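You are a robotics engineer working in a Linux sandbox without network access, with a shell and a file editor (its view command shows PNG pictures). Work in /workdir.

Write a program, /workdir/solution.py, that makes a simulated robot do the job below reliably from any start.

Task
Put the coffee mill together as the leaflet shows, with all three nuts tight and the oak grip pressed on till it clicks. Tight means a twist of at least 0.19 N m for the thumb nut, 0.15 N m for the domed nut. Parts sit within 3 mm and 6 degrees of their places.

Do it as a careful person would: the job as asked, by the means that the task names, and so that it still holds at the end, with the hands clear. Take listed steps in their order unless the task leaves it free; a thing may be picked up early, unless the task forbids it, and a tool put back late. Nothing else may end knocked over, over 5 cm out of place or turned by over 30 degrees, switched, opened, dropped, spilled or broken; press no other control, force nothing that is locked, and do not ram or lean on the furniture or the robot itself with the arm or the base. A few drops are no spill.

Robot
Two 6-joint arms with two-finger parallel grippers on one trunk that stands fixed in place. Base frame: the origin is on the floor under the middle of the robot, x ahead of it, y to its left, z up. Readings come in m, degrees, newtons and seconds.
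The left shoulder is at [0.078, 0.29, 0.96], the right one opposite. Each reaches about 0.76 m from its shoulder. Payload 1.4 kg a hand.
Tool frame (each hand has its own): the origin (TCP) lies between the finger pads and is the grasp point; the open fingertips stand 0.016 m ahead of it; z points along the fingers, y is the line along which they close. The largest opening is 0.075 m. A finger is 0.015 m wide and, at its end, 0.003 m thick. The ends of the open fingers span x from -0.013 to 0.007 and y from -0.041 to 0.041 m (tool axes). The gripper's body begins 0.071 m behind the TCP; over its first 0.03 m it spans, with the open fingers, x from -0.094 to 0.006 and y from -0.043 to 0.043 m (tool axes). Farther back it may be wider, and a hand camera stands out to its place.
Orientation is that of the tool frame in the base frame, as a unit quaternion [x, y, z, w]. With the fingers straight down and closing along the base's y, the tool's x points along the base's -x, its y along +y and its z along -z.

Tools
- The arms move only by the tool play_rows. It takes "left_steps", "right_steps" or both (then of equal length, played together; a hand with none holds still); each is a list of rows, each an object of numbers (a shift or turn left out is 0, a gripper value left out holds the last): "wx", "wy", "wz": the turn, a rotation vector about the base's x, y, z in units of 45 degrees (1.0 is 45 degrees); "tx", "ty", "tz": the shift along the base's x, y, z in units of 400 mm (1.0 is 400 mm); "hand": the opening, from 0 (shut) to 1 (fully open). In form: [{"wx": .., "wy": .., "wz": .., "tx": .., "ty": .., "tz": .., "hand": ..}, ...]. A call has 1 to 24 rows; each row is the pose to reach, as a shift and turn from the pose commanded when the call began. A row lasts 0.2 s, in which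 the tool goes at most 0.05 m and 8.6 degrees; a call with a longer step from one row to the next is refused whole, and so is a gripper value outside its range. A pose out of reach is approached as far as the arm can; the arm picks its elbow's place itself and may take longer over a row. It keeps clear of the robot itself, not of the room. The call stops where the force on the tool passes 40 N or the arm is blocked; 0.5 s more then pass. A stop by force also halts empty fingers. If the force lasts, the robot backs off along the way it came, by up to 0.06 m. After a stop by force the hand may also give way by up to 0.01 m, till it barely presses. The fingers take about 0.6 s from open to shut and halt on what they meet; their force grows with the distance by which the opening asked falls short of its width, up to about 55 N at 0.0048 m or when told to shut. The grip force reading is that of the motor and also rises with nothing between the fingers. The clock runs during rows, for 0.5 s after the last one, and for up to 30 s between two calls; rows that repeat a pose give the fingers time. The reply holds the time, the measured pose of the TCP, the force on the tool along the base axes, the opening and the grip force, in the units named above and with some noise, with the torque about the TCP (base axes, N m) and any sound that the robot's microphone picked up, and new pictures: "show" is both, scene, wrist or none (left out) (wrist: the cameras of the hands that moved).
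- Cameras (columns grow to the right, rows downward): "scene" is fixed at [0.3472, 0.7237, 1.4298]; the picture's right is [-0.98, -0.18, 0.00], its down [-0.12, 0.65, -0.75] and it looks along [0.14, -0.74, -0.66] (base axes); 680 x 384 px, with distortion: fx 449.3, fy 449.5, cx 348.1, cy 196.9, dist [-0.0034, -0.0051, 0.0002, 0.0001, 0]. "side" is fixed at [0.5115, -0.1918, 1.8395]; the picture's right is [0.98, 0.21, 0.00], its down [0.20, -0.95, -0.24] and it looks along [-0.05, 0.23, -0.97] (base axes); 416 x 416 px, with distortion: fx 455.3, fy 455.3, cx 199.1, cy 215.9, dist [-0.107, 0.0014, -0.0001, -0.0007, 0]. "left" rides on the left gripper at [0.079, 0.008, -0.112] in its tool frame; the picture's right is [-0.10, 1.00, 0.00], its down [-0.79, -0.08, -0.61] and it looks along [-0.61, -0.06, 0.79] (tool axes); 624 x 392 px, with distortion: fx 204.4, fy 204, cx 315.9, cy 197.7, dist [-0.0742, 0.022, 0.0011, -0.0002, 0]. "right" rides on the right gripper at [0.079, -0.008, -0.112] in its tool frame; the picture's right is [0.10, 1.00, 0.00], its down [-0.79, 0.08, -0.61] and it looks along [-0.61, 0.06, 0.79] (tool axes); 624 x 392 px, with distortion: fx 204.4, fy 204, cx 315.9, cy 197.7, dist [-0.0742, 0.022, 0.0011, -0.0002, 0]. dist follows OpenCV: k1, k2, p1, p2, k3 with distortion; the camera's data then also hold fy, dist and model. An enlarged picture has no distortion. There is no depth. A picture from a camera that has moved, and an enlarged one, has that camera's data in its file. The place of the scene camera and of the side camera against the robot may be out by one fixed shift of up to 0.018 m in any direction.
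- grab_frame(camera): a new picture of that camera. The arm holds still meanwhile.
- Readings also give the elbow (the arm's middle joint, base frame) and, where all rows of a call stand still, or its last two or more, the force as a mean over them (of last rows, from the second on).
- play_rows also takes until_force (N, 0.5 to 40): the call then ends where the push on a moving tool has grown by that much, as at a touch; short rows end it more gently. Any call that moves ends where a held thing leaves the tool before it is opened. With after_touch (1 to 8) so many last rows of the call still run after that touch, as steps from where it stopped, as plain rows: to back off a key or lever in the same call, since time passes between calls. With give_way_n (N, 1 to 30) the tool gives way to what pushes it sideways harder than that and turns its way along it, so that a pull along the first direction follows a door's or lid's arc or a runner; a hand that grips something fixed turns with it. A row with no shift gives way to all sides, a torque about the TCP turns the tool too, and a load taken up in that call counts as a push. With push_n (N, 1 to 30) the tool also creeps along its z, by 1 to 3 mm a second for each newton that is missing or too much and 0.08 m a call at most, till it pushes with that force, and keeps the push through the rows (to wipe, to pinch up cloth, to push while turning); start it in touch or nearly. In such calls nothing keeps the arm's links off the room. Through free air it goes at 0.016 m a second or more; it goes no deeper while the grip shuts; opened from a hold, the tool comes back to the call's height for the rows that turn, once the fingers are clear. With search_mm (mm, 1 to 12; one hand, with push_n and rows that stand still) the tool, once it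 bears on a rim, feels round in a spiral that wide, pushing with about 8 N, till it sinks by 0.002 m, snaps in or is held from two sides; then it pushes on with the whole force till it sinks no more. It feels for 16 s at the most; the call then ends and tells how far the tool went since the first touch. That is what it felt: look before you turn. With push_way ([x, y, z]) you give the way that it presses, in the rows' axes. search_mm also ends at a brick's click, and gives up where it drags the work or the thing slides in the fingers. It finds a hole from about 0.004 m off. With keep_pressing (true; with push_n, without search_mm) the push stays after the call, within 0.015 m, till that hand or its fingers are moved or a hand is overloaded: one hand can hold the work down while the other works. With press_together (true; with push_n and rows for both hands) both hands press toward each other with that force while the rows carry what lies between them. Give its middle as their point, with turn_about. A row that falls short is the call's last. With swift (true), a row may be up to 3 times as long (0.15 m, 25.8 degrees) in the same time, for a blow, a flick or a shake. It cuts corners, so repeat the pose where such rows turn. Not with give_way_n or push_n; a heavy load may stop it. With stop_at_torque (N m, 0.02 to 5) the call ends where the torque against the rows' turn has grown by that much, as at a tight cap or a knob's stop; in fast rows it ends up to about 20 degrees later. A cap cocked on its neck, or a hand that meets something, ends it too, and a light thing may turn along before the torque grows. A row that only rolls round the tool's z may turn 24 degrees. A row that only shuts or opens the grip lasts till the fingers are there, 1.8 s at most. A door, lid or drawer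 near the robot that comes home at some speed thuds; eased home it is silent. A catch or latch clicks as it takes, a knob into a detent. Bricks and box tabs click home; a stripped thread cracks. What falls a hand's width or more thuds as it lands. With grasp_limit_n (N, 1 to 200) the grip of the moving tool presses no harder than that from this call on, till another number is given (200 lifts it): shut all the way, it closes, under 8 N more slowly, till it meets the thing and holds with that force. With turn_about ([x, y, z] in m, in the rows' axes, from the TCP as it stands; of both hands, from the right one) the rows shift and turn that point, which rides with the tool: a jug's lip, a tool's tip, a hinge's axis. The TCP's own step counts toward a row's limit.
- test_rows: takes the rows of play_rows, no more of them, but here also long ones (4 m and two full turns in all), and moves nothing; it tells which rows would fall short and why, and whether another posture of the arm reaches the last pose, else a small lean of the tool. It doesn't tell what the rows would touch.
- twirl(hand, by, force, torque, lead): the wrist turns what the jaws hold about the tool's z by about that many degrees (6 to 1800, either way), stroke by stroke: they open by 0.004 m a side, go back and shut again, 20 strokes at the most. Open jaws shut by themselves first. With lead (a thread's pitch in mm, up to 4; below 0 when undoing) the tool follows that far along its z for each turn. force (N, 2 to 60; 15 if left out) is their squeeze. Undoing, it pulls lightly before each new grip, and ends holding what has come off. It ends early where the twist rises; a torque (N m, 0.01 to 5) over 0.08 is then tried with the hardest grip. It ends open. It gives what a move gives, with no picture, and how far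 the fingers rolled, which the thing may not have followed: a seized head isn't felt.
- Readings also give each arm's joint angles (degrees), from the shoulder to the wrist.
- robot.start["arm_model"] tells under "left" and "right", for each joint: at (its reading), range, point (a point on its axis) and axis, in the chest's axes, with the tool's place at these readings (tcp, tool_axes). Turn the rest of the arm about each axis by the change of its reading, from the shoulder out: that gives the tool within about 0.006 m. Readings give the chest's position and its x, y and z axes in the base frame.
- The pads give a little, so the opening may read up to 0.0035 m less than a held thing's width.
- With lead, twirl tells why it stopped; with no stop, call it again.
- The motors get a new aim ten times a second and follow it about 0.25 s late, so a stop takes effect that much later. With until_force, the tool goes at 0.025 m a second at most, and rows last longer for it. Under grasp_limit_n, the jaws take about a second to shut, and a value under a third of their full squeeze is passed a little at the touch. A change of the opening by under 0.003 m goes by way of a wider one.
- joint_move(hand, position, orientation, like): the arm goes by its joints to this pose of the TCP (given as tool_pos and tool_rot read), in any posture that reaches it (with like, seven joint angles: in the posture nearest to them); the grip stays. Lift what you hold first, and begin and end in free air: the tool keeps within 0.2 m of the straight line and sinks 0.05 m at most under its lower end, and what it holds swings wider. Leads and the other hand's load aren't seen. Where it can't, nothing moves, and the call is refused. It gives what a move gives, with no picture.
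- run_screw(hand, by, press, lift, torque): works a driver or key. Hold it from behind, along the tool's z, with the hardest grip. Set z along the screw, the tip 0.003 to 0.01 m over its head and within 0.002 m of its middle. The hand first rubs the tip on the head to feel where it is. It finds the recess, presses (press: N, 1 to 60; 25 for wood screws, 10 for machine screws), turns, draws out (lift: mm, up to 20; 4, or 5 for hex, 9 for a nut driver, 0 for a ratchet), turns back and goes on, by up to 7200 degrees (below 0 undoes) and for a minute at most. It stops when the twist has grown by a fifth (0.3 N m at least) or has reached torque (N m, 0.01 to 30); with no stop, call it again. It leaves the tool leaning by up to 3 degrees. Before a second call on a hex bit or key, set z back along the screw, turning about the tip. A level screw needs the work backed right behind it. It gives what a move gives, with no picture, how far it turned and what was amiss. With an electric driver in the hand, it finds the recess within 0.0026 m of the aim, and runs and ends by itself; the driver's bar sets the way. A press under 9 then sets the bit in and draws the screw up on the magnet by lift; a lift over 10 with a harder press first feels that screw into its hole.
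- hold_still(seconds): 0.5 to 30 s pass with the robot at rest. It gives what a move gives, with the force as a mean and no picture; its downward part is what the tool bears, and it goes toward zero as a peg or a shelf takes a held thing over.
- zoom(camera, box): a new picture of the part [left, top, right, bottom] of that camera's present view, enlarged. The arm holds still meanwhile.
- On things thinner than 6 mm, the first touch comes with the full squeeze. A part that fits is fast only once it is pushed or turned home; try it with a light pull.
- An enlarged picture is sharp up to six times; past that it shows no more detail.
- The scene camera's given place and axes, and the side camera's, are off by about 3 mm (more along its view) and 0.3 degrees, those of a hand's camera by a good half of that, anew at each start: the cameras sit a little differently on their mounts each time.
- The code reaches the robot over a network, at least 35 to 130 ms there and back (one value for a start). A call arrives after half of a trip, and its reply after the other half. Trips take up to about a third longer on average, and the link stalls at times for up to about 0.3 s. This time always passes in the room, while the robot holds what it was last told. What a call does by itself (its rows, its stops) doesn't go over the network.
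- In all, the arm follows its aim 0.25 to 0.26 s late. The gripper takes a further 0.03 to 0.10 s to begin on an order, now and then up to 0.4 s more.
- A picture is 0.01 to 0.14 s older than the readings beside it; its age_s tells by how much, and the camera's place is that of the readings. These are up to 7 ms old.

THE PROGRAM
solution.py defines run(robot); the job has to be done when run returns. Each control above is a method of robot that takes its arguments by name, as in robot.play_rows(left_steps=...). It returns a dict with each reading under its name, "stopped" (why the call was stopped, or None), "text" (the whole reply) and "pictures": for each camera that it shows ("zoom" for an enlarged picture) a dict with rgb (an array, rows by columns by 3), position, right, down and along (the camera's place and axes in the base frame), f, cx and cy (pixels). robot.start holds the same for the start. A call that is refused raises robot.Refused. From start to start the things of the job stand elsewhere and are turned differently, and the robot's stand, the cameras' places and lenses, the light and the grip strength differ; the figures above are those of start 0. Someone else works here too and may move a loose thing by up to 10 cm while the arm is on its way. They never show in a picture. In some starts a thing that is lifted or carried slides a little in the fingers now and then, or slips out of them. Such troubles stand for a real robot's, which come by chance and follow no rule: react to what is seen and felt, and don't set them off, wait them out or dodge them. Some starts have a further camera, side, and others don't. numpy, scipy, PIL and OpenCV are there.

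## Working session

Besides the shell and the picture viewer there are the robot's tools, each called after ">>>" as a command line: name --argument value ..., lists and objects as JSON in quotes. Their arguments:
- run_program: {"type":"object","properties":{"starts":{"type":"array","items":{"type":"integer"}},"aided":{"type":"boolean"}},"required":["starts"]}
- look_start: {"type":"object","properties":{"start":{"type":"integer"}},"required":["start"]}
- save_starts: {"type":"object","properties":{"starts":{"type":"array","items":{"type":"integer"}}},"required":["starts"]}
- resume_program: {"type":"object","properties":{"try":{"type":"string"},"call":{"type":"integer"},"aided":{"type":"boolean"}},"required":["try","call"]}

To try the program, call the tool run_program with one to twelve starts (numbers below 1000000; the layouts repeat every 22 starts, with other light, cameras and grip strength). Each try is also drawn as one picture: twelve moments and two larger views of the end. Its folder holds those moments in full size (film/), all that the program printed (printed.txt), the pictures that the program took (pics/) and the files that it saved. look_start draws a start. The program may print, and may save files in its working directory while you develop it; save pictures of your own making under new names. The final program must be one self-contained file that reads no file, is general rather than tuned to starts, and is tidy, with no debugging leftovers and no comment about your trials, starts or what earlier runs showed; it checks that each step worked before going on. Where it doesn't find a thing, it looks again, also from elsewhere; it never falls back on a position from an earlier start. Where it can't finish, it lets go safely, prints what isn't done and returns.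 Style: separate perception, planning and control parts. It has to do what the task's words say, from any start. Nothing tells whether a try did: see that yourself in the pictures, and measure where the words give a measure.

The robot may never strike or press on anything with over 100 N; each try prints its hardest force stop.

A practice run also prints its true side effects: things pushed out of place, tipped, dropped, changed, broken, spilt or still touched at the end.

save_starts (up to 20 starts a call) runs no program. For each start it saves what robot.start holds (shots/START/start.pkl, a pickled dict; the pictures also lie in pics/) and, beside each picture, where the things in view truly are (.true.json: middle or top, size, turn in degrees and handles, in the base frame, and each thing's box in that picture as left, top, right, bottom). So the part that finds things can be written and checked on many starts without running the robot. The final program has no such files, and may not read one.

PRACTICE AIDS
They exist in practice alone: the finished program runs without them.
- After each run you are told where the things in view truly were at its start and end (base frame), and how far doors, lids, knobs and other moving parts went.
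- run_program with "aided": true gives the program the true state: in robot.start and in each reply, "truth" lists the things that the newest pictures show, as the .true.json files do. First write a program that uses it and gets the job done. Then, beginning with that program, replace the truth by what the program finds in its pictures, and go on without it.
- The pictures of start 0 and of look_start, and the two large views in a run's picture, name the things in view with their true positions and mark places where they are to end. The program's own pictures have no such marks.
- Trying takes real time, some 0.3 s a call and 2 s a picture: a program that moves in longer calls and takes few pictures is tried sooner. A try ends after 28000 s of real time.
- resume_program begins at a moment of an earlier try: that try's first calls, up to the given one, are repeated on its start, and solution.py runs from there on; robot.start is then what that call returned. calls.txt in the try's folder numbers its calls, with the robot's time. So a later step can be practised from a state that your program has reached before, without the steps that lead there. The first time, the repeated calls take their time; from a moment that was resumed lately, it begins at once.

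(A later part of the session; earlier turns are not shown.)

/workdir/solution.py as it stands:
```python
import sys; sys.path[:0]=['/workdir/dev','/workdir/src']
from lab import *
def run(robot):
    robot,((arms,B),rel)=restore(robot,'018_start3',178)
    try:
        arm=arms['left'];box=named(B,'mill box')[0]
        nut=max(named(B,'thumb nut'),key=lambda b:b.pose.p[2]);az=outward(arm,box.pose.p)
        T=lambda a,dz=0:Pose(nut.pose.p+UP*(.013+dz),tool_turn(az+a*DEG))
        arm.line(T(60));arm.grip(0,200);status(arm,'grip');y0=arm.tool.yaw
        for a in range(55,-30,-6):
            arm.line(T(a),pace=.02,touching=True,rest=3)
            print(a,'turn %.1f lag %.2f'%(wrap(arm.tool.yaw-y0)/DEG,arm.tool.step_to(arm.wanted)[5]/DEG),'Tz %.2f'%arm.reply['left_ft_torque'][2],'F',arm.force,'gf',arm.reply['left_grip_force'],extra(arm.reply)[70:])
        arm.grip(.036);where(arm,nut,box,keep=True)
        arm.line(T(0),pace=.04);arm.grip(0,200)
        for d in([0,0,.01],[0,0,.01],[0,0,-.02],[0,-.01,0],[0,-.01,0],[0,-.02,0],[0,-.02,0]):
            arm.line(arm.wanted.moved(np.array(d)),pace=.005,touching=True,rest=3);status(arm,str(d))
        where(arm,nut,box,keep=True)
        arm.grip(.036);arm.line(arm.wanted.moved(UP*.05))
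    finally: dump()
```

View /workdir/dev/v.png

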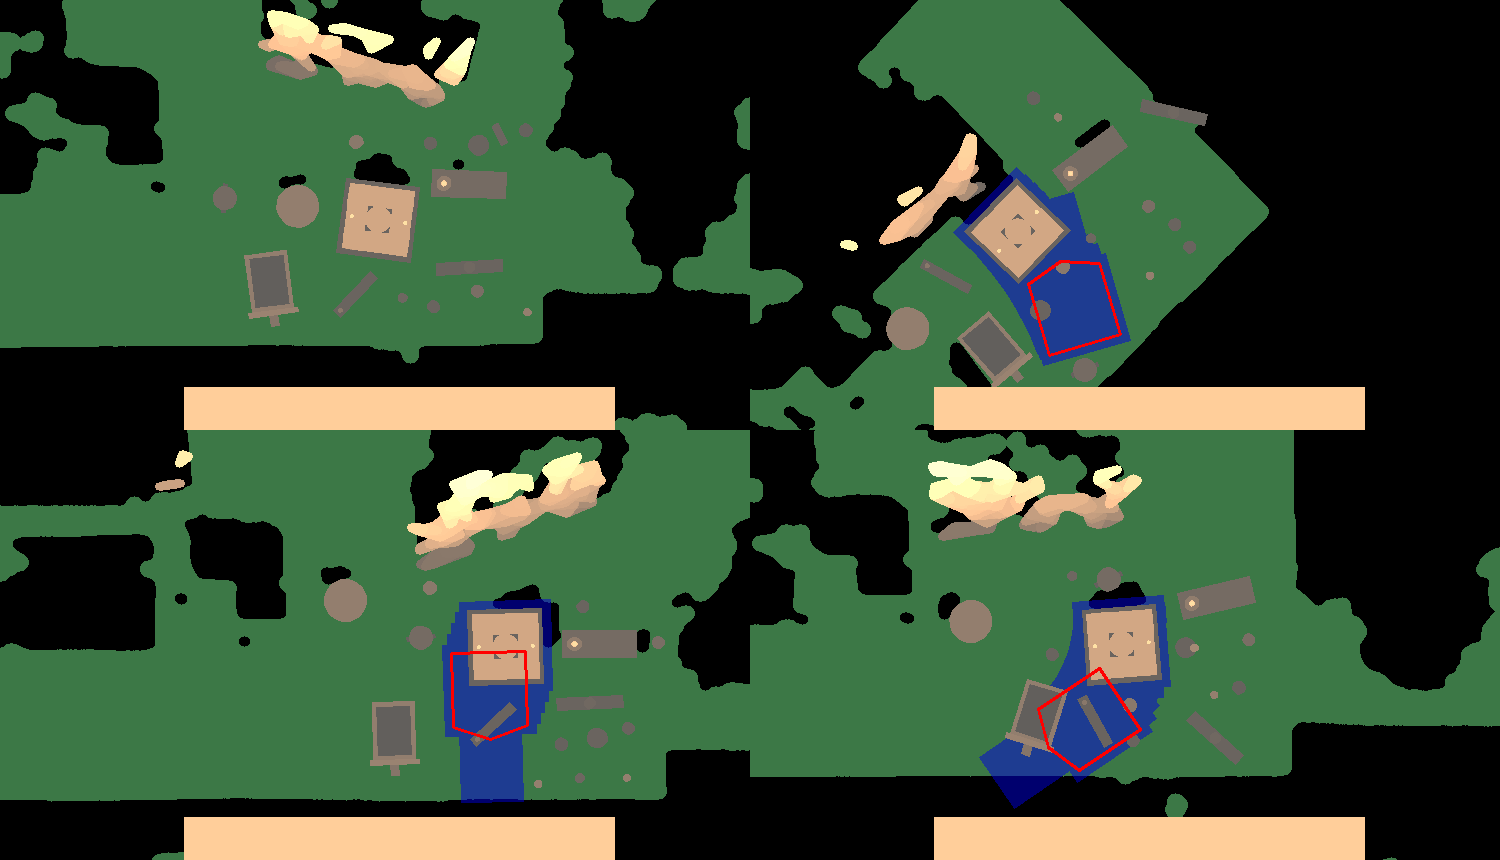

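```bash
cd /workdir; wc -l src/*.py dev/*.py solution.py; cat src/a_base.py src/b_shapes.py src/c_parts.py
```

```text
   188 src/a_base.py
   172 src/b_shapes.py
   156 src/c_parts.py
   206 src/d_vision.py
   212 src/e_calib.py
   108 src/f_detect.py
   314 src/g_plan.py
   119 src/h_arm.py
    17 dev/abs.py
    19 dev/c1.py
     8 dev/cal1.py
    21 dev/cal2.py
    22 dev/cal3.py
    14 dev/cal4.py
    97 dev/dims.py
    19 dev/draw.py
    45 dev/ex.py
    22 dev/exb.py
    22 dev/fing.py
    18 dev/fr.py
    22 dev/k0.py
   122 dev/lab.py
    18 dev/lay.py
    26 dev/leaf.py
    32 dev/load.py
    14 dev/m1.py
    15 dev/m2.py
    25 dev/m3.py
    18 dev/m4.py
    22 dev/p1.py
    30 dev/pfit.py
     7 dev/plot.py
    73 dev/sfm.py
    15 dev/sheet.py
    23 dev/survey.py
     8 dev/truth.py
    19 solution.py
  2288 total
from functools import cache, cached_property
from itertools import combinations, islice

import cv2
import numpy as np
from scipy import ndimage, sparse
from scipy.linalg import block_diag
from scipy.spatial import ConvexHull
from scipy.spatial.transform import Rotation

cv2.setNumThreads(1)

MM = 0.001
DEG = np.pi / 180
UP = np.array([0.0, 0.0, 1.0])
SIDES = ("left", "right")


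class Trouble(Exception):
    """A step did not work out."""


# ======================================================================================
# Geometry
# ======================================================================================

def rot_x(a):
    c, s = np.cos(a), np.sin(a)
    return np.array([[1, 0, 0], [0, c, -s], [0, s, c]])


def rot_y(a):
    c, s = np.cos(a), np.sin(a)
    return np.array([[c, 0, s], [0, 1, 0], [-s, 0, c]])


def rot_z(a):
    c, s = np.cos(a), np.sin(a)
    return np.array([[c, -s, 0], [s, c, 0], [0, 0, 1]])


def rot_exp(w):
    return cv2.Rodrigues(np.asarray(w, float))[0]


def rot_log(R):
    return Rotation.from_matrix(R).as_rotvec()


def wrap(a, period=2 * np.pi):
    return (a + period / 2) % period - period / 2


def unit(v):
    return v / np.maximum(np.linalg.norm(v, axis=-1, keepdims=True), 1e-12)


def norm(v):
    return float(np.linalg.norm(v))


def heading(a):
    return np.array([np.cos(a), np.sin(a), 0.0])


def carry(lever):
    """How a shift and turn about one point read about another, which lies at the lever from it."""
    return np.block([[np.eye(3), np.cross(np.eye(3), lever).T], [np.zeros((3, 3)), np.eye(3)]])


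class Pose:
    """A rigid placement: rotation R and position p."""

    __slots__ = ("R", "p")

    def __init__(self, p=(0, 0, 0), R=None):
        self.p = np.array(p, float)
        self.R = np.eye(3) if R is None else R

    def __matmul__(self, other):
        return Pose(self.R @ other.p + self.p, self.R @ other.R)

    def __call__(self, points):
        return np.asarray(points, float) @ self.R.T + self.p

    def inv(self):
        return Pose(-self.R.T @ self.p, self.R.T)

    def local(self, points):
        return (np.asarray(points, float) - self.p) @ self.R

    def moved(self, shift):
        return Pose(self.p + shift, self.R)

    def nudged(self, step):
        """Shifted by step[:3] and turned about its own origin by step[3:]."""
        return Pose(self.p + step[:3], rot_exp(step[3:]) @ self.R)

    def step_to(self, other):
        return np.r_[other.p - self.p, rot_log(other.R @ self.R.T)]

    @property
    def yaw(self):
        return float(np.arctan2(self.R[1, 0] - self.R[0, 1], self.R[0, 0] + self.R[1, 1]))

    @property
    def tilt(self):
        return float(np.arccos(np.clip(self.R[2, 2], -1, 1)))


def upright(p, yaw=0.0):
    return Pose(p, rot_z(yaw))


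def tool_turn(azimuth, lean=0.0):
    """Fingers down, their tips leaning towards the azimuth, closing level and across it."""
    return rot_z(azimuth) @ rot_y(np.pi - lean)


class Kinematics:
    """One arm. Joints: azimuth, shoulder, elbow, wrist pitch, wrist swing, roll (radians)."""

    SHOULDER, UPPER, WRIST = 0.02, 0.264, 0.074
    FORE = np.array([-0.06, 0.0, 0.245])
    TOOL = np.array([0.044, 0.0, 0.1662])

    def __init__(self, side, start):
        model = start["arm_model"][side]
        self.side = side
        self.sign = -1.0 if side == "left" else 1.0
        self.base = np.array([*model["point"][0][:2], round(start["chest position"][2], 3)])
        ends = np.array([self.from_reading(q) for q in np.array(model["range"]).T])
        self.low, self.high = ends.min(0), ends.max(0)

    def from_reading(self, q):
        s = self.sign
        return np.array([s * q[0], q[1], q[3], q[4], s * (q[5] - 90), s * q[6]]) * DEG

    def chain(self, q):
        """The tool's pose, and a point on each joint's axis with its direction."""
        turn = rot_z(q[0])
        shoulder = self.base + turn[:, 0] * self.SHOULDER
        elbow = shoulder + turn @ rot_y(q[1])[:, 2] * self.UPPER
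        pitch = elbow + turn @ rot_y(q[1] + q[2]) @ self.FORE
        link = turn @ rot_y(q[1] + q[2] + q[3])
        wrist = pitch + link[:, 2] * self.WRIST
        R = link @ rot_x(q[4]) @ rot_z(q[5])
        points = np.array([self.base, shoulder, elbow, pitch, wrist, wrist])
        axes = np.array([UP, turn[:, 1], turn[:, 1], turn[:, 1], link[:, 0], R[:, 2]])
        return Pose(wrist + R @ self.TOOL, R), points, axes

    def forward(self, q):
        return self.chain(q)[0]

    def jacobian(self, q):
        pose, points, axes = self.chain(q)
        return np.hstack([np.cross(axes, pose.p - points), axes]).T

    def inverse(self, pose):
        """Joint angles with the elbow up, or None where the arm is too short."""
        wrist = pose.p - pose.R @ self.TOOL - self.base
        azimuth = np.arctan2(wrist[1], wrist[0])
        M = rot_z(-azimuth) @ pose.R
        swing = -np.arcsin(np.clip(M[1, 2], -1, 1))
        pitch = np.arctan2(M[0, 2], M[2, 2]) % (2 * np.pi)
        roll = np.arctan2(M[1, 0], M[1, 1])
        out = np.hypot(wrist[0], wrist[1]) - self.SHOULDER - self.WRIST * np.sin(pitch)
        up = wrist[2] - self.WRIST * np.cos(pitch)
        fore = np.hypot(self.FORE[0], self.FORE[2])
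        cos = (out ** 2 + up ** 2 - self.UPPER ** 2 - fore ** 2) / (2 * self.UPPER * fore)
        if abs(cos) > 1:
            return None
        bend = np.arccos(cos)
        shoulder = np.arctan2(out, up) - np.arctan2(fore * np.sin(bend), self.UPPER + fore * cos)
        elbow = bend - np.arctan2(self.FORE[0], self.FORE[2])
        return np.array([azimuth, shoulder, elbow, pitch - shoulder - elbow, swing, roll])

    def joints(self, reply):
        """Joint angles, refined by the finer readings of the tool and the elbow."""
        q = self.from_reading(reply[self.side + "_joint angles"])
        tool = Pose(reply[self.side + "_tool_pos"], Rotation.from_quat(reply[self.side + "_tool_rot"]).as_matrix())
        pose, points, axes = self.chain(q)
        J = self.jacobian(q)
        elbow = np.cross(axes, points[2] - points).T * [1, 1, 0, 0, 0, 0]
        A = np.vstack([J[:3] / 1e-4, J[3:] / 1e-3, elbow / 1.5e-4, np.eye(6) / 6e-4])
        gap = pose.step_to(tool)
        b = np.r_[gap[:3] / 1e-4, gap[3:] / 1e-3, (reply[self.side + "_elbow"] - points[2]) / 1.5e-4, np.zeros(6)]
        return q + np.linalg.lstsq(A, b, rcond=None)[0]
from a_base import *


# ======================================================================================
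# Shapes
# ======================================================================================

class Shape:
    """A rigid thing in its own frame, built in mm from turned and flat-sided solids.

    Its edges carry a weight that tells how surely they show in a picture."""

    def __init__(self):
        self.bands = np.zeros((0, 7))
        self.edges = np.zeros((0, 7))
        self.brows = np.zeros((0, 13))
        self.hulls = []
        self.solids = []

    def circle(self, r, z, weight=1.0, at=(0, 0), slopes=()):
        """An edge; with the slopes (dr, dz) on both its sides, one that shows only as an outline."""
        a = np.linspace(0, 2 * np.pi, int(max(16, 3 * r)), endpoint=False)
        points = np.c_[at[0] + r * np.cos(a), at[1] + r * np.sin(a), np.full(len(a), z)] * MM
        edge = np.c_[points, -np.sin(a), np.cos(a), 0 * a, np.full(len(a), weight)]
        if slopes:
            normals = [np.c_[dz * np.cos(a), dz * np.sin(a), 0 * a - dr] for dr, dz in slopes]
            self.brows = np.r_[self.brows, np.hstack([edge, *normals])]
        else:
            self.edges = np.r_[self.edges, edge]
        return self

    def line(self, corners, weight=1.0, step=3.0):
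        corners = np.array(corners, float)
        for a, b in zip(corners, corners[1:]):
            n = int(max(3, norm(b - a) / step))
            points = (a + np.outer((np.arange(n) + 0.5) / n, b - a)) * MM
            self.edges = np.r_[self.edges, np.c_[points, np.tile([*unit(b - a), weight], (n, 1))]]
        return self

    def frame(self, x, y, z, weight=1.0, step=3.0):
        return self.line([(x[i], y[j], z) for i, j in ((0, 0), (1, 0), (1, 1), (0, 1), (0, 0))], weight, step)

    def turned(self, profile, at=(0, 0), outline=0.5):
        """A solid of revolution: (r, z, edge weight) from the bottom, up the outside and back in."""
        for (r0, z0, _), (r1, z1, _) in zip(profile, profile[1:]):
            band = np.array([*at, r0, z0, r1, z1 + 0.01 * (z1 == z0)]) * MM
            self.bands = np.r_[self.bands, [[*band, outline * (z1 - z0 > 1.5)]]]
        for i, (r, z, weight) in enumerate(profile):
            if weight:
                self.circle(r, z, weight, at)
            elif 0 < i < len(profile) - 1 and profile[i - 1][1] < z < profile[i + 1][1] and r > 4:
                self.circle(r, z, outline, at, list(np.diff(np.array(profile[i - 1:i + 2])[:, :2], axis=0)))
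        a = np.linspace(0, 2 * np.pi, 24, endpoint=False)
        self.solids.append(MM * np.concatenate(
            [np.c_[at[0] + r * np.cos(a), at[1] + r * np.sin(a), 0 * a + z] for r, z, _ in profile]))
        return self

    def hull(self, corners):
        corners = np.array(corners, float) * MM
        self.hulls.append(np.unique(np.round(ConvexHull(corners).equations, 7), axis=0))
        self.solids.append(corners)
        return self

    def block(self, x, y, z, top=0.0, sides=0.0, bottom=0.0):
        self.hull([(a, b, c) for a in x for b in y for c in z])
        for height, weight in ((z[1], top), (z[0], bottom)):
            if weight:
                self.frame(x, y, height, weight)
        if sides:
            for a in x:
                for b in y:
                    self.line([(a, b, z[0]), (a, b, z[1])], sides)
        return self

    @cached_property
    def corners(self):
        return np.concatenate(self.solids)

    @cached_property
    def centre(self):
        return (self.corners.min(0) + self.corners.max(0)) / 2

    @cached_property
    def radius(self):
        return float(np.linalg.norm(self.corners - self.centre, axis=1).max())

    @cached_property
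    def skin(self):
        """Points over the surface of the solids, a few millimetres apart."""
        points = []
        for solid in self.solids:
            for a, b, c in solid[ConvexHull(solid).simplices]:
                n = int(max(norm(b - a), norm(c - a), norm(c - b)) / (3 * MM)) + 1
                i, j = np.triu_indices(n + 1)
                points.append(a + np.outer(i / n, b - a) + np.outer((n - j) / n, c - a))
        points = np.concatenate(points)
        kept = np.unique(np.floor(points / (5 * MM)).astype(int), axis=0, return_index=True)[1]
        return np.concatenate([points[kept]] + [s[ConvexHull(s).vertices] for s in self.solids if len(s) < 20])

    def contour(self, eye):
        """The edges, with the outlines that the turned solids show to an eye."""
        sight = eye - self.brows[:, :3]
        grazed = (sight * self.brows[:, 7:10]).sum(1) * (sight * self.brows[:, 10:]).sum(1) < 0
        found = [self.edges, self.brows[grazed, :7]]
        for x, y, r0, z0, r1, z1, weight in self.bands[self.bands[:, 6] > 0]:
            away = np.hypot(eye[0] - x, eye[1] - y)
            cos = (r0 + (r1 - r0) / (z1 - z0) * (eye[2] - z0)) / max(away, 1e-6)
            if abs(cos) > 0.95:
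                continue
            n = int(max(2, (z1 - z0) / (2.5 * MM)))
            for side in (-1, 1):
                out = heading(np.arctan2(eye[1] - y, eye[0] - x) + side * np.arccos(cos))
                a, b = [x, y, z0] + r0 * out, [x, y, z1] + r1 * out
                points = a + np.outer((np.arange(n) + 0.5) / n, b - a)
                found.append(np.c_[points, np.tile([*unit(b - a), weight], (n, 1))])
        return np.concatenate(found)

    def hides(self, points, eye):
        """Which of the points lie behind this shape, seen from the eye."""
        rays = unit(eye - points)
        gap = self.centre - points
        along = np.maximum((gap * rays).sum(1), 0)
        near = np.flatnonzero(np.linalg.norm(gap - along[:, None] * rays, axis=1) < self.radius)
        hidden = np.zeros(len(points), bool)
        o, d = points[near], rays[near]
        far = np.linalg.norm(eye - o, axis=1)
        for planes in self.hulls:
            rate = d @ planes[:, :3].T
            t = -(o @ planes[:, :3].T + planes[:, 3] + 0.1 * MM) / np.where(np.abs(rate) < 1e-9, 1e-9, rate)
            enter = np.where(rate < 0, t, 0).max(1)
            leave = np.where(rate >= 0, t, far[:, None]).min(1)
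            hidden[near] |= (enter < leave) & (leave > 0.5 * MM)
        if len(self.bands):
            x, y, r0, z0, r1, z1, _ = self.bands.T
            slope = (r1 - r0) / (z1 - z0)
            ox, oy, r = o[:, :1] - x, o[:, 1:2] - y, r0 + slope * (o[:, 2:] - z0)
            rise = slope * d[:, 2:]
            A = (d[:, :2] ** 2).sum(1)[:, None] - rise ** 2 + 1e-12
            B = ox * d[:, :1] + oy * d[:, 1:2] - r * rise
            square = B ** 2 - A * (ox ** 2 + oy ** 2 - r ** 2)
            for sign in (-1, 1):
                t = (-B + sign * np.sqrt(np.maximum(square, 0))) / A
                s = (o[:, 2:] + t * d[:, 2:] - z0) / (z1 - z0)
                hidden[near] |= ((square > 0) & (s >= 0) & (s <= 1) & (t > 0.7 * MM) & (t < far[:, None])).any(1)
        return hidden


class Body:
    """A shape at a pose."""

    def __init__(self, shape, pose):
        self.shape, self.pose = shape, pose

    @property
    def centre(self):
        return self.pose(self.shape.centre)


def finger(sign):
    corners = [(-7, 0, 17), (5.5, 0, 17), (-7, 3, 17), (5.5, 3, 17), (7.5, 0, 0), (7.5, 0, -70), (7.5, 25, -70),
               (7.5, 25, -45), (-94, 0, -62), (-94, 0, -70), (-94, 20, -70)]
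    return Shape().hull(np.array(corners) * [1, sign, 1])


FINGERS = {sign: finger(sign) for sign in (-1, 1)}
PALM = (Shape().block((-95, 8), (-46, 46), (-90, -66)).block((-95, -70), (-20, 20), (-120, -90))
        .turned([(0, -200, 0), (30, -200, 0), (30, -90, 0), (0, -90, 0)], at=(-44, 0)))
CAMERA = Shape().block((68, 104), (-22, 22), (-140, -104)).block((-16, 68), (-12, 12), (-140, -118))


def gripper(tool, opening):
    return [Body(PALM, tool)] + [Body(shape, tool @ Pose([0, sign * opening / 2, 0])) for sign, shape in FINGERS.items()]
from b_shapes import *


# ======================================================================================
# The parts of the mill (mm; each origin lies at the middle of the foot)
# ======================================================================================

TABLE = 0.74
STUDS = (-54, 54)
PIN = 86


def box_shape():
    shape = Shape().block((-74, 74), (-76.5, 74), (0, 12), 0.7, 0.5, 0.5).block((-45, 45), (55, 65), (12, 54))
    shape.frame((-65, 65), (-65, 65), 86).circle(24.3, 86).circle(4.45, 74)
    shape.turned([(25.3, 86, 0), (24.3, 86, 0), (24.3, 74, 0), (0, 74, 0)])
    shape.line([(-45, -65, 12), (-45, -65, 54), (45, -65, 54), (45, -65, 12)], 0.7)
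    shape.line([(-45, -65, 12), (-65, -65, 12), (-65, 65, 12), (65, 65, 12), (65, -65, 12), (45, -65, 12)], 0.3)
    shape.line([(x, -65.4, z) for x, z in ((-28, 65.5), (28, 65.5), (28, 80.7), (-28, 80.7), (-28, 65.5))])
    for k in (-1, 1):
        shape.block((45 * k, 65 * k), (-65, 65), (12, 54))
        shape.block((25.3 * k, 65 * k), (-65, 65), (54, 86)).block((-65, 65), (25.3 * k, 65 * k), (54, 86))
        shape.line([(65 * k, -65, 12), (65 * k, -65, 86)], 0.7).line([(65 * k, 65, 12), (65 * k, 65, 86)], 0.7)
        shape.line([(-4.5, 24.3 * k, 86), (-4.5, 29.3 * k, 86), (4.5, 29.3 * k, 86), (4.5, 24.3 * k, 86)], 1, 1)
        shape.frame((-11, 11), (11 * k, 17 * k), 74, 1, 2)
    for x in STUDS:
        shape.turned([(2.8, 86, 0), (2.8, 136.2, 1), (3, 136.3, 0), (3, 149.5, 0), (2, 151.1, 1), (0, 151.1, 0)], (x, 0), 1)
    return shape


def drawer_shape():
    shape = Shape().block((-49.2, 49.2), (-9.4, 0), (0, 46), 1, 0.5, 0.5).block((-35, 35), (0, 115), (0, 6))
    shape.block((-35, 35), (0, 7), (0, 40.2)).block((-35, 35), (108, 115), (0, 40.2))
    shape.frame((-35, 35), (7, 108), 40.2, 0.8).frame((-35, 35), (7, 108), 6, 0.2)
    for z, weight in ((40.2, 1), (0, 0.5)):
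        shape.line([(-41.8, 0, z), (-41.8, 115, z), (41.8, 115, z), (41.8, 0, z)], weight)
    for k in (-1, 1):
        shape.block((35 * k, 41.8 * k), (0, 115), (0, 40.2)).line([(41.8 * k, 115, 0), (41.8 * k, 115, 40.2)], 0.5)
    return shape.block((-8, 8), (-31, -9.4), (13, 31))


def tube(radius, bore, height, chamfer):
    return Shape().turned([(bore, 0, 0.3), (radius - 0.3, 0, 0.6), (radius, 0.4, 0), (radius, height - chamfer, 0.5),
                           (radius - 0.6, height, 1), (bore, height, 1), (bore, 0, 0)])


def spindle_shape():
    shape = Shape().turned([(0, 0, 0), (4, 0, 0.3), (4, 13.4, 0), (13.8, 13.4, 0.7), (7.1, 32.9, 0.7), (0, 32.9, 0)], outline=1)
    shape.turned([(5.03, 32.9, 0.5), (5.03, 119.6, 0.7), (4.55, 120.6, 0.3), (0, 120.6, 0)], outline=1)
    shape.block((-3.45, 3.45), (-3.45, 3.45), (120.6, 129.6), 1, 1, 0.5)
    return shape.turned([(3, 129.6, 0), (3, 141.3, 0), (2, 142.9, 0.7), (0, 142.9, 0)], outline=1)


class Grasp:
    """The tool's pose in a part's frame, the width between the fingers, and how little it is liked."""

    def __init__(self, tool, width, cost):
        self.tool, self.width, self.cost = tool, width, cost


def pinches(tips, width, azimuths=(0,), leans=range(-30, 51, 10), slant=0, cost=0.0):
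    """Grasps whose fingertips reach down to a point (mm, degrees)."""
    grasps = []
    for azimuth in azimuths:
        R = rot_x(slant * DEG) @ tool_turn(azimuth * DEG)
        for lean in np.array(leans) * DEG:
            pad = np.array(tips) - R[:, 2] * (7 * np.cos(lean) + 6 * abs(np.sin(lean)))
            grasps.append(Grasp(Pose(pad * MM, R @ rot_y(-lean)) @ Pose([0, 0, -10 * MM]), width * MM, cost))
    return grasps


class Kind:
    """A sort of part. It looks the same in so many turns about its axis, and is held with a squeeze (N)."""

    ROUND = 24

    def __init__(self, name, shape, grasps=(), turns=ROUND, squeeze=20, count=1):
        self.name, self.shape, self.grasps = name, shape, grasps
        self.turns, self.squeeze, self.count = turns, squeeze, count

    def alike(self, pose):
        return [pose @ upright((0, 0, 0), 2 * np.pi * k / self.turns) for k in range(self.turns)]


class Thing(Body):
    def __init__(self, kind, pose):
        super().__init__(kind.shape, pose)
        self.kind = kind


ALONG, ACROSS = (0, 180), (90, 270)
MILD = range(-20, 31, 10)
BOX = Kind("box", box_shape(), [
    grasp for azimuth in range(0, 360, 90) for k in (-1, 1)
    for grasp in pinches(rot_z(azimuth * DEG) @ [-3, 43.5 * k, 77], 43, [azimuth], range(-10, 41, 10))], 1, 200)
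DRAWER = Kind("drawer", drawer_shape(), (
    pinches((0, -1.2, 26), 16.4, ALONG, MILD) + pinches((0, 111.5, 22), 7, ALONG, MILD, cost=0.5)
    + pinches((38.4, 50, 22), 6.8, ACROSS, MILD, cost=0.2) + pinches((-38.4, 50, 22), 6.8, ACROSS, MILD, cost=0.2)), 1, 200)
RACK = Kind("rack", Shape().block((-24, 124), (-26.5, 26.5), (0, 20), 1, 0.5, 0.7)
            .circle(8, 20, 0.7, (50, 0)).circle(8, 20, 0.7, (100, 0)), turns=1)
RING = Kind("ring burr", Shape().turned([(15.8, 0, 0.5), (23.15, 0, 0.3), (23.15, 19.7, 0), (22.7, 20, 1), (20, 20, 1), (15.8, 0, 0)])
            .block((-4, 4), (22.7, 28.2), (0, 8.6), 1).block((-4, 4), (-28.2, -22.7), (0, 8.6), 1),
            pinches((0, 0, 13), 46.3, range(0, 180, 20)), 2, 35)
SPINDLE = Kind("spindle", spindle_shape(), pinches((0, 0, 95), 10, range(0, 90, 15), range(-30, 61, 10)), 4, 200)
SPACER = Kind("spacer", tube(7.18, 3.2, 42, 0.6), pinches((0, 0, 20), 14.4), count=2)
HOPPER = Kind("hopper", Shape().turned([(25.3, 0, 0.5), (27.9, 0, 0.5), (27.9, 10.7, 0.5), (42.1, 41, 1), (38.9, 41, 1),
                                        (21, 11, 0.7), (25.3, 9, 0), (25.3, 0, 0)]),
              pinches((0, 33.9, 28.6), 4.2, ALONG, range(-30, 41, 10), slant=-28), squeeze=200)
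BRIDGE = Kind("bridge", Shape().block((-66, 66), (-12, 12), (0, 11.8), 1, 0.3, 0.7)
              .turned([(6.3, 11.8, 0), (10.6, 11.8, 0.7), (10.6, 16, 1), (6.3, 16, 1), (6.3, 11.8, 0)])
              .circle(3.54, 11.8, 1, (STUDS[0], 0)).circle(3.54, 11.8, 1, (STUDS[1], 0)),
              [grasp for x in (0, -18, 18, -40) for grasp in pinches((x, 0, 2.5), 24, cost=(x / 35) ** 2)], 2, 200)
NUT = Kind("thumb nut", tube(11.97, 3.26, 12, 1.1), pinches((0, 0, 3), 24), count=2)
SPRING = Kind("spring", Shape().turned([(6.6, 0, 0.3), (9, 0, 0.6), (9, 14.7, 0), (8.7, 15, 1), (6.6, 15, 1), (6.6, 0, 0)]),
              pinches((0, 0, 4), 18), squeeze=12)
WHEEL = Kind("grind wheel", tube(19.85, 6.25, 12, 0.8), pinches((0, 0, 3), 39.7))
COLLAR = Kind("collar", tube(12.6, 6.2, 10, 0.6), pinches((0, 0, 2.5), 25.2))
CRANK = Kind("crank", Shape().block((-11, 97), (-9.5, 9.5), (0, 11.7), 1, 0.3, 0.7).frame((-4.1, 4.1), (-4.1, 4.1), 11.7, 1, 1.5)
             .turned([(3.9, 11.7, 0.3), (3.9, 33, 0), (2.6, 34, 1), (0, 34, 0)], (PIN, 0)),
             [grasp for x in (10, 35, 60) for grasp in pinches((x, 0, 2.5), 19, ALONG, cost=((x - 30) / 35) ** 2)], 1, 200)
DOME = Kind("domed nut", Shape().turned([(0, 0, 0), (12, 0.3, 0.3), (12, 13, 0.5), (10.5, 14, 0.7), (10.1, 17, 0), (8.4, 19.5, 0),
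                                         (5.5, 21.5, 0), (3, 22.5, 0), (0, 22.9, 0)], outline=1), pinches((0, 0, 3), 24))
GRIP = Kind("oak grip", Shape().turned([(0, 0, 0), (10.2, 0, 0.7), (11.8, 8, 0), (13.25, 16, 0), (13.2, 23.3, 1), (13.25, 29, 0),
                                        (10.6, 34.3, 0), (0, 35, 0)], outline=1), pinches((0, 0, 14), 26.4), squeeze=200)
KINDS = (BOX, DRAWER, RACK, HOPPER, BRIDGE, CRANK, RING, WHEEL, SPINDLE, GRIP, NUT, COLLAR, DOME, SPRING, SPACER)

STUD_PAIR = Shape()
for stud in STUDS:
    STUD_PAIR.turned([(3, 86, 0), (3, 153, 0), (0, 153, 0)], (stud, 0))
DRAWER_PUSHES = pinches((0, -39, 14), 0, ALONG, range(-20, 41, 10))


class Seat:
    """Where a part belongs in the box's frame, and the heights of its foot at which it has to find an opening (mm)."""

    def __init__(self, kind, place, gates=(), over=0):
        self.kind, self.pose = kind, Pose(np.array(place) * MM)
        self.gates, self.over = np.array(gates) * MM, max((over, *gates)) * MM


SPINDLE_TIP, SHOULDER, STUD_TIP = 203.5, 181.5, 151
SEATS = (
    Seat(DRAWER, (0, -65, 12)),
    Seat(RING, (0, 0, 74), [86]),
    Seat(SPINDLE, (0, 0, 60.6), [74], over=94),
    *(Seat(SPACER, (x, 0, 86), [STUD_TIP]) for x in STUDS),
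    Seat(HOPPER, (0, 0, 86), [94], over=SPINDLE_TIP),
    Seat(BRIDGE, (0, 0, 128), [SPINDLE_TIP, STUD_TIP]),
    *(Seat(NUT, (x, 0, 140), [STUD_TIP]) for x in STUDS),
    Seat(SPRING, (0, 0, 144), [SPINDLE_TIP, SHOULDER]),
    Seat(WHEEL, (0, 0, 160), [SPINDLE_TIP, SHOULDER]),
    Seat(COLLAR, (0, 0, 172), [SPINDLE_TIP, SHOULDER]),
    Seat(CRANK, (0, 0, 182), [SPINDLE_TIP, 190.3]),
    Seat(DOME, (0, 0, 194), [SPINDLE_TIP]),
    Seat(GRIP, (PIN, 0, 194), [216]),
)
```

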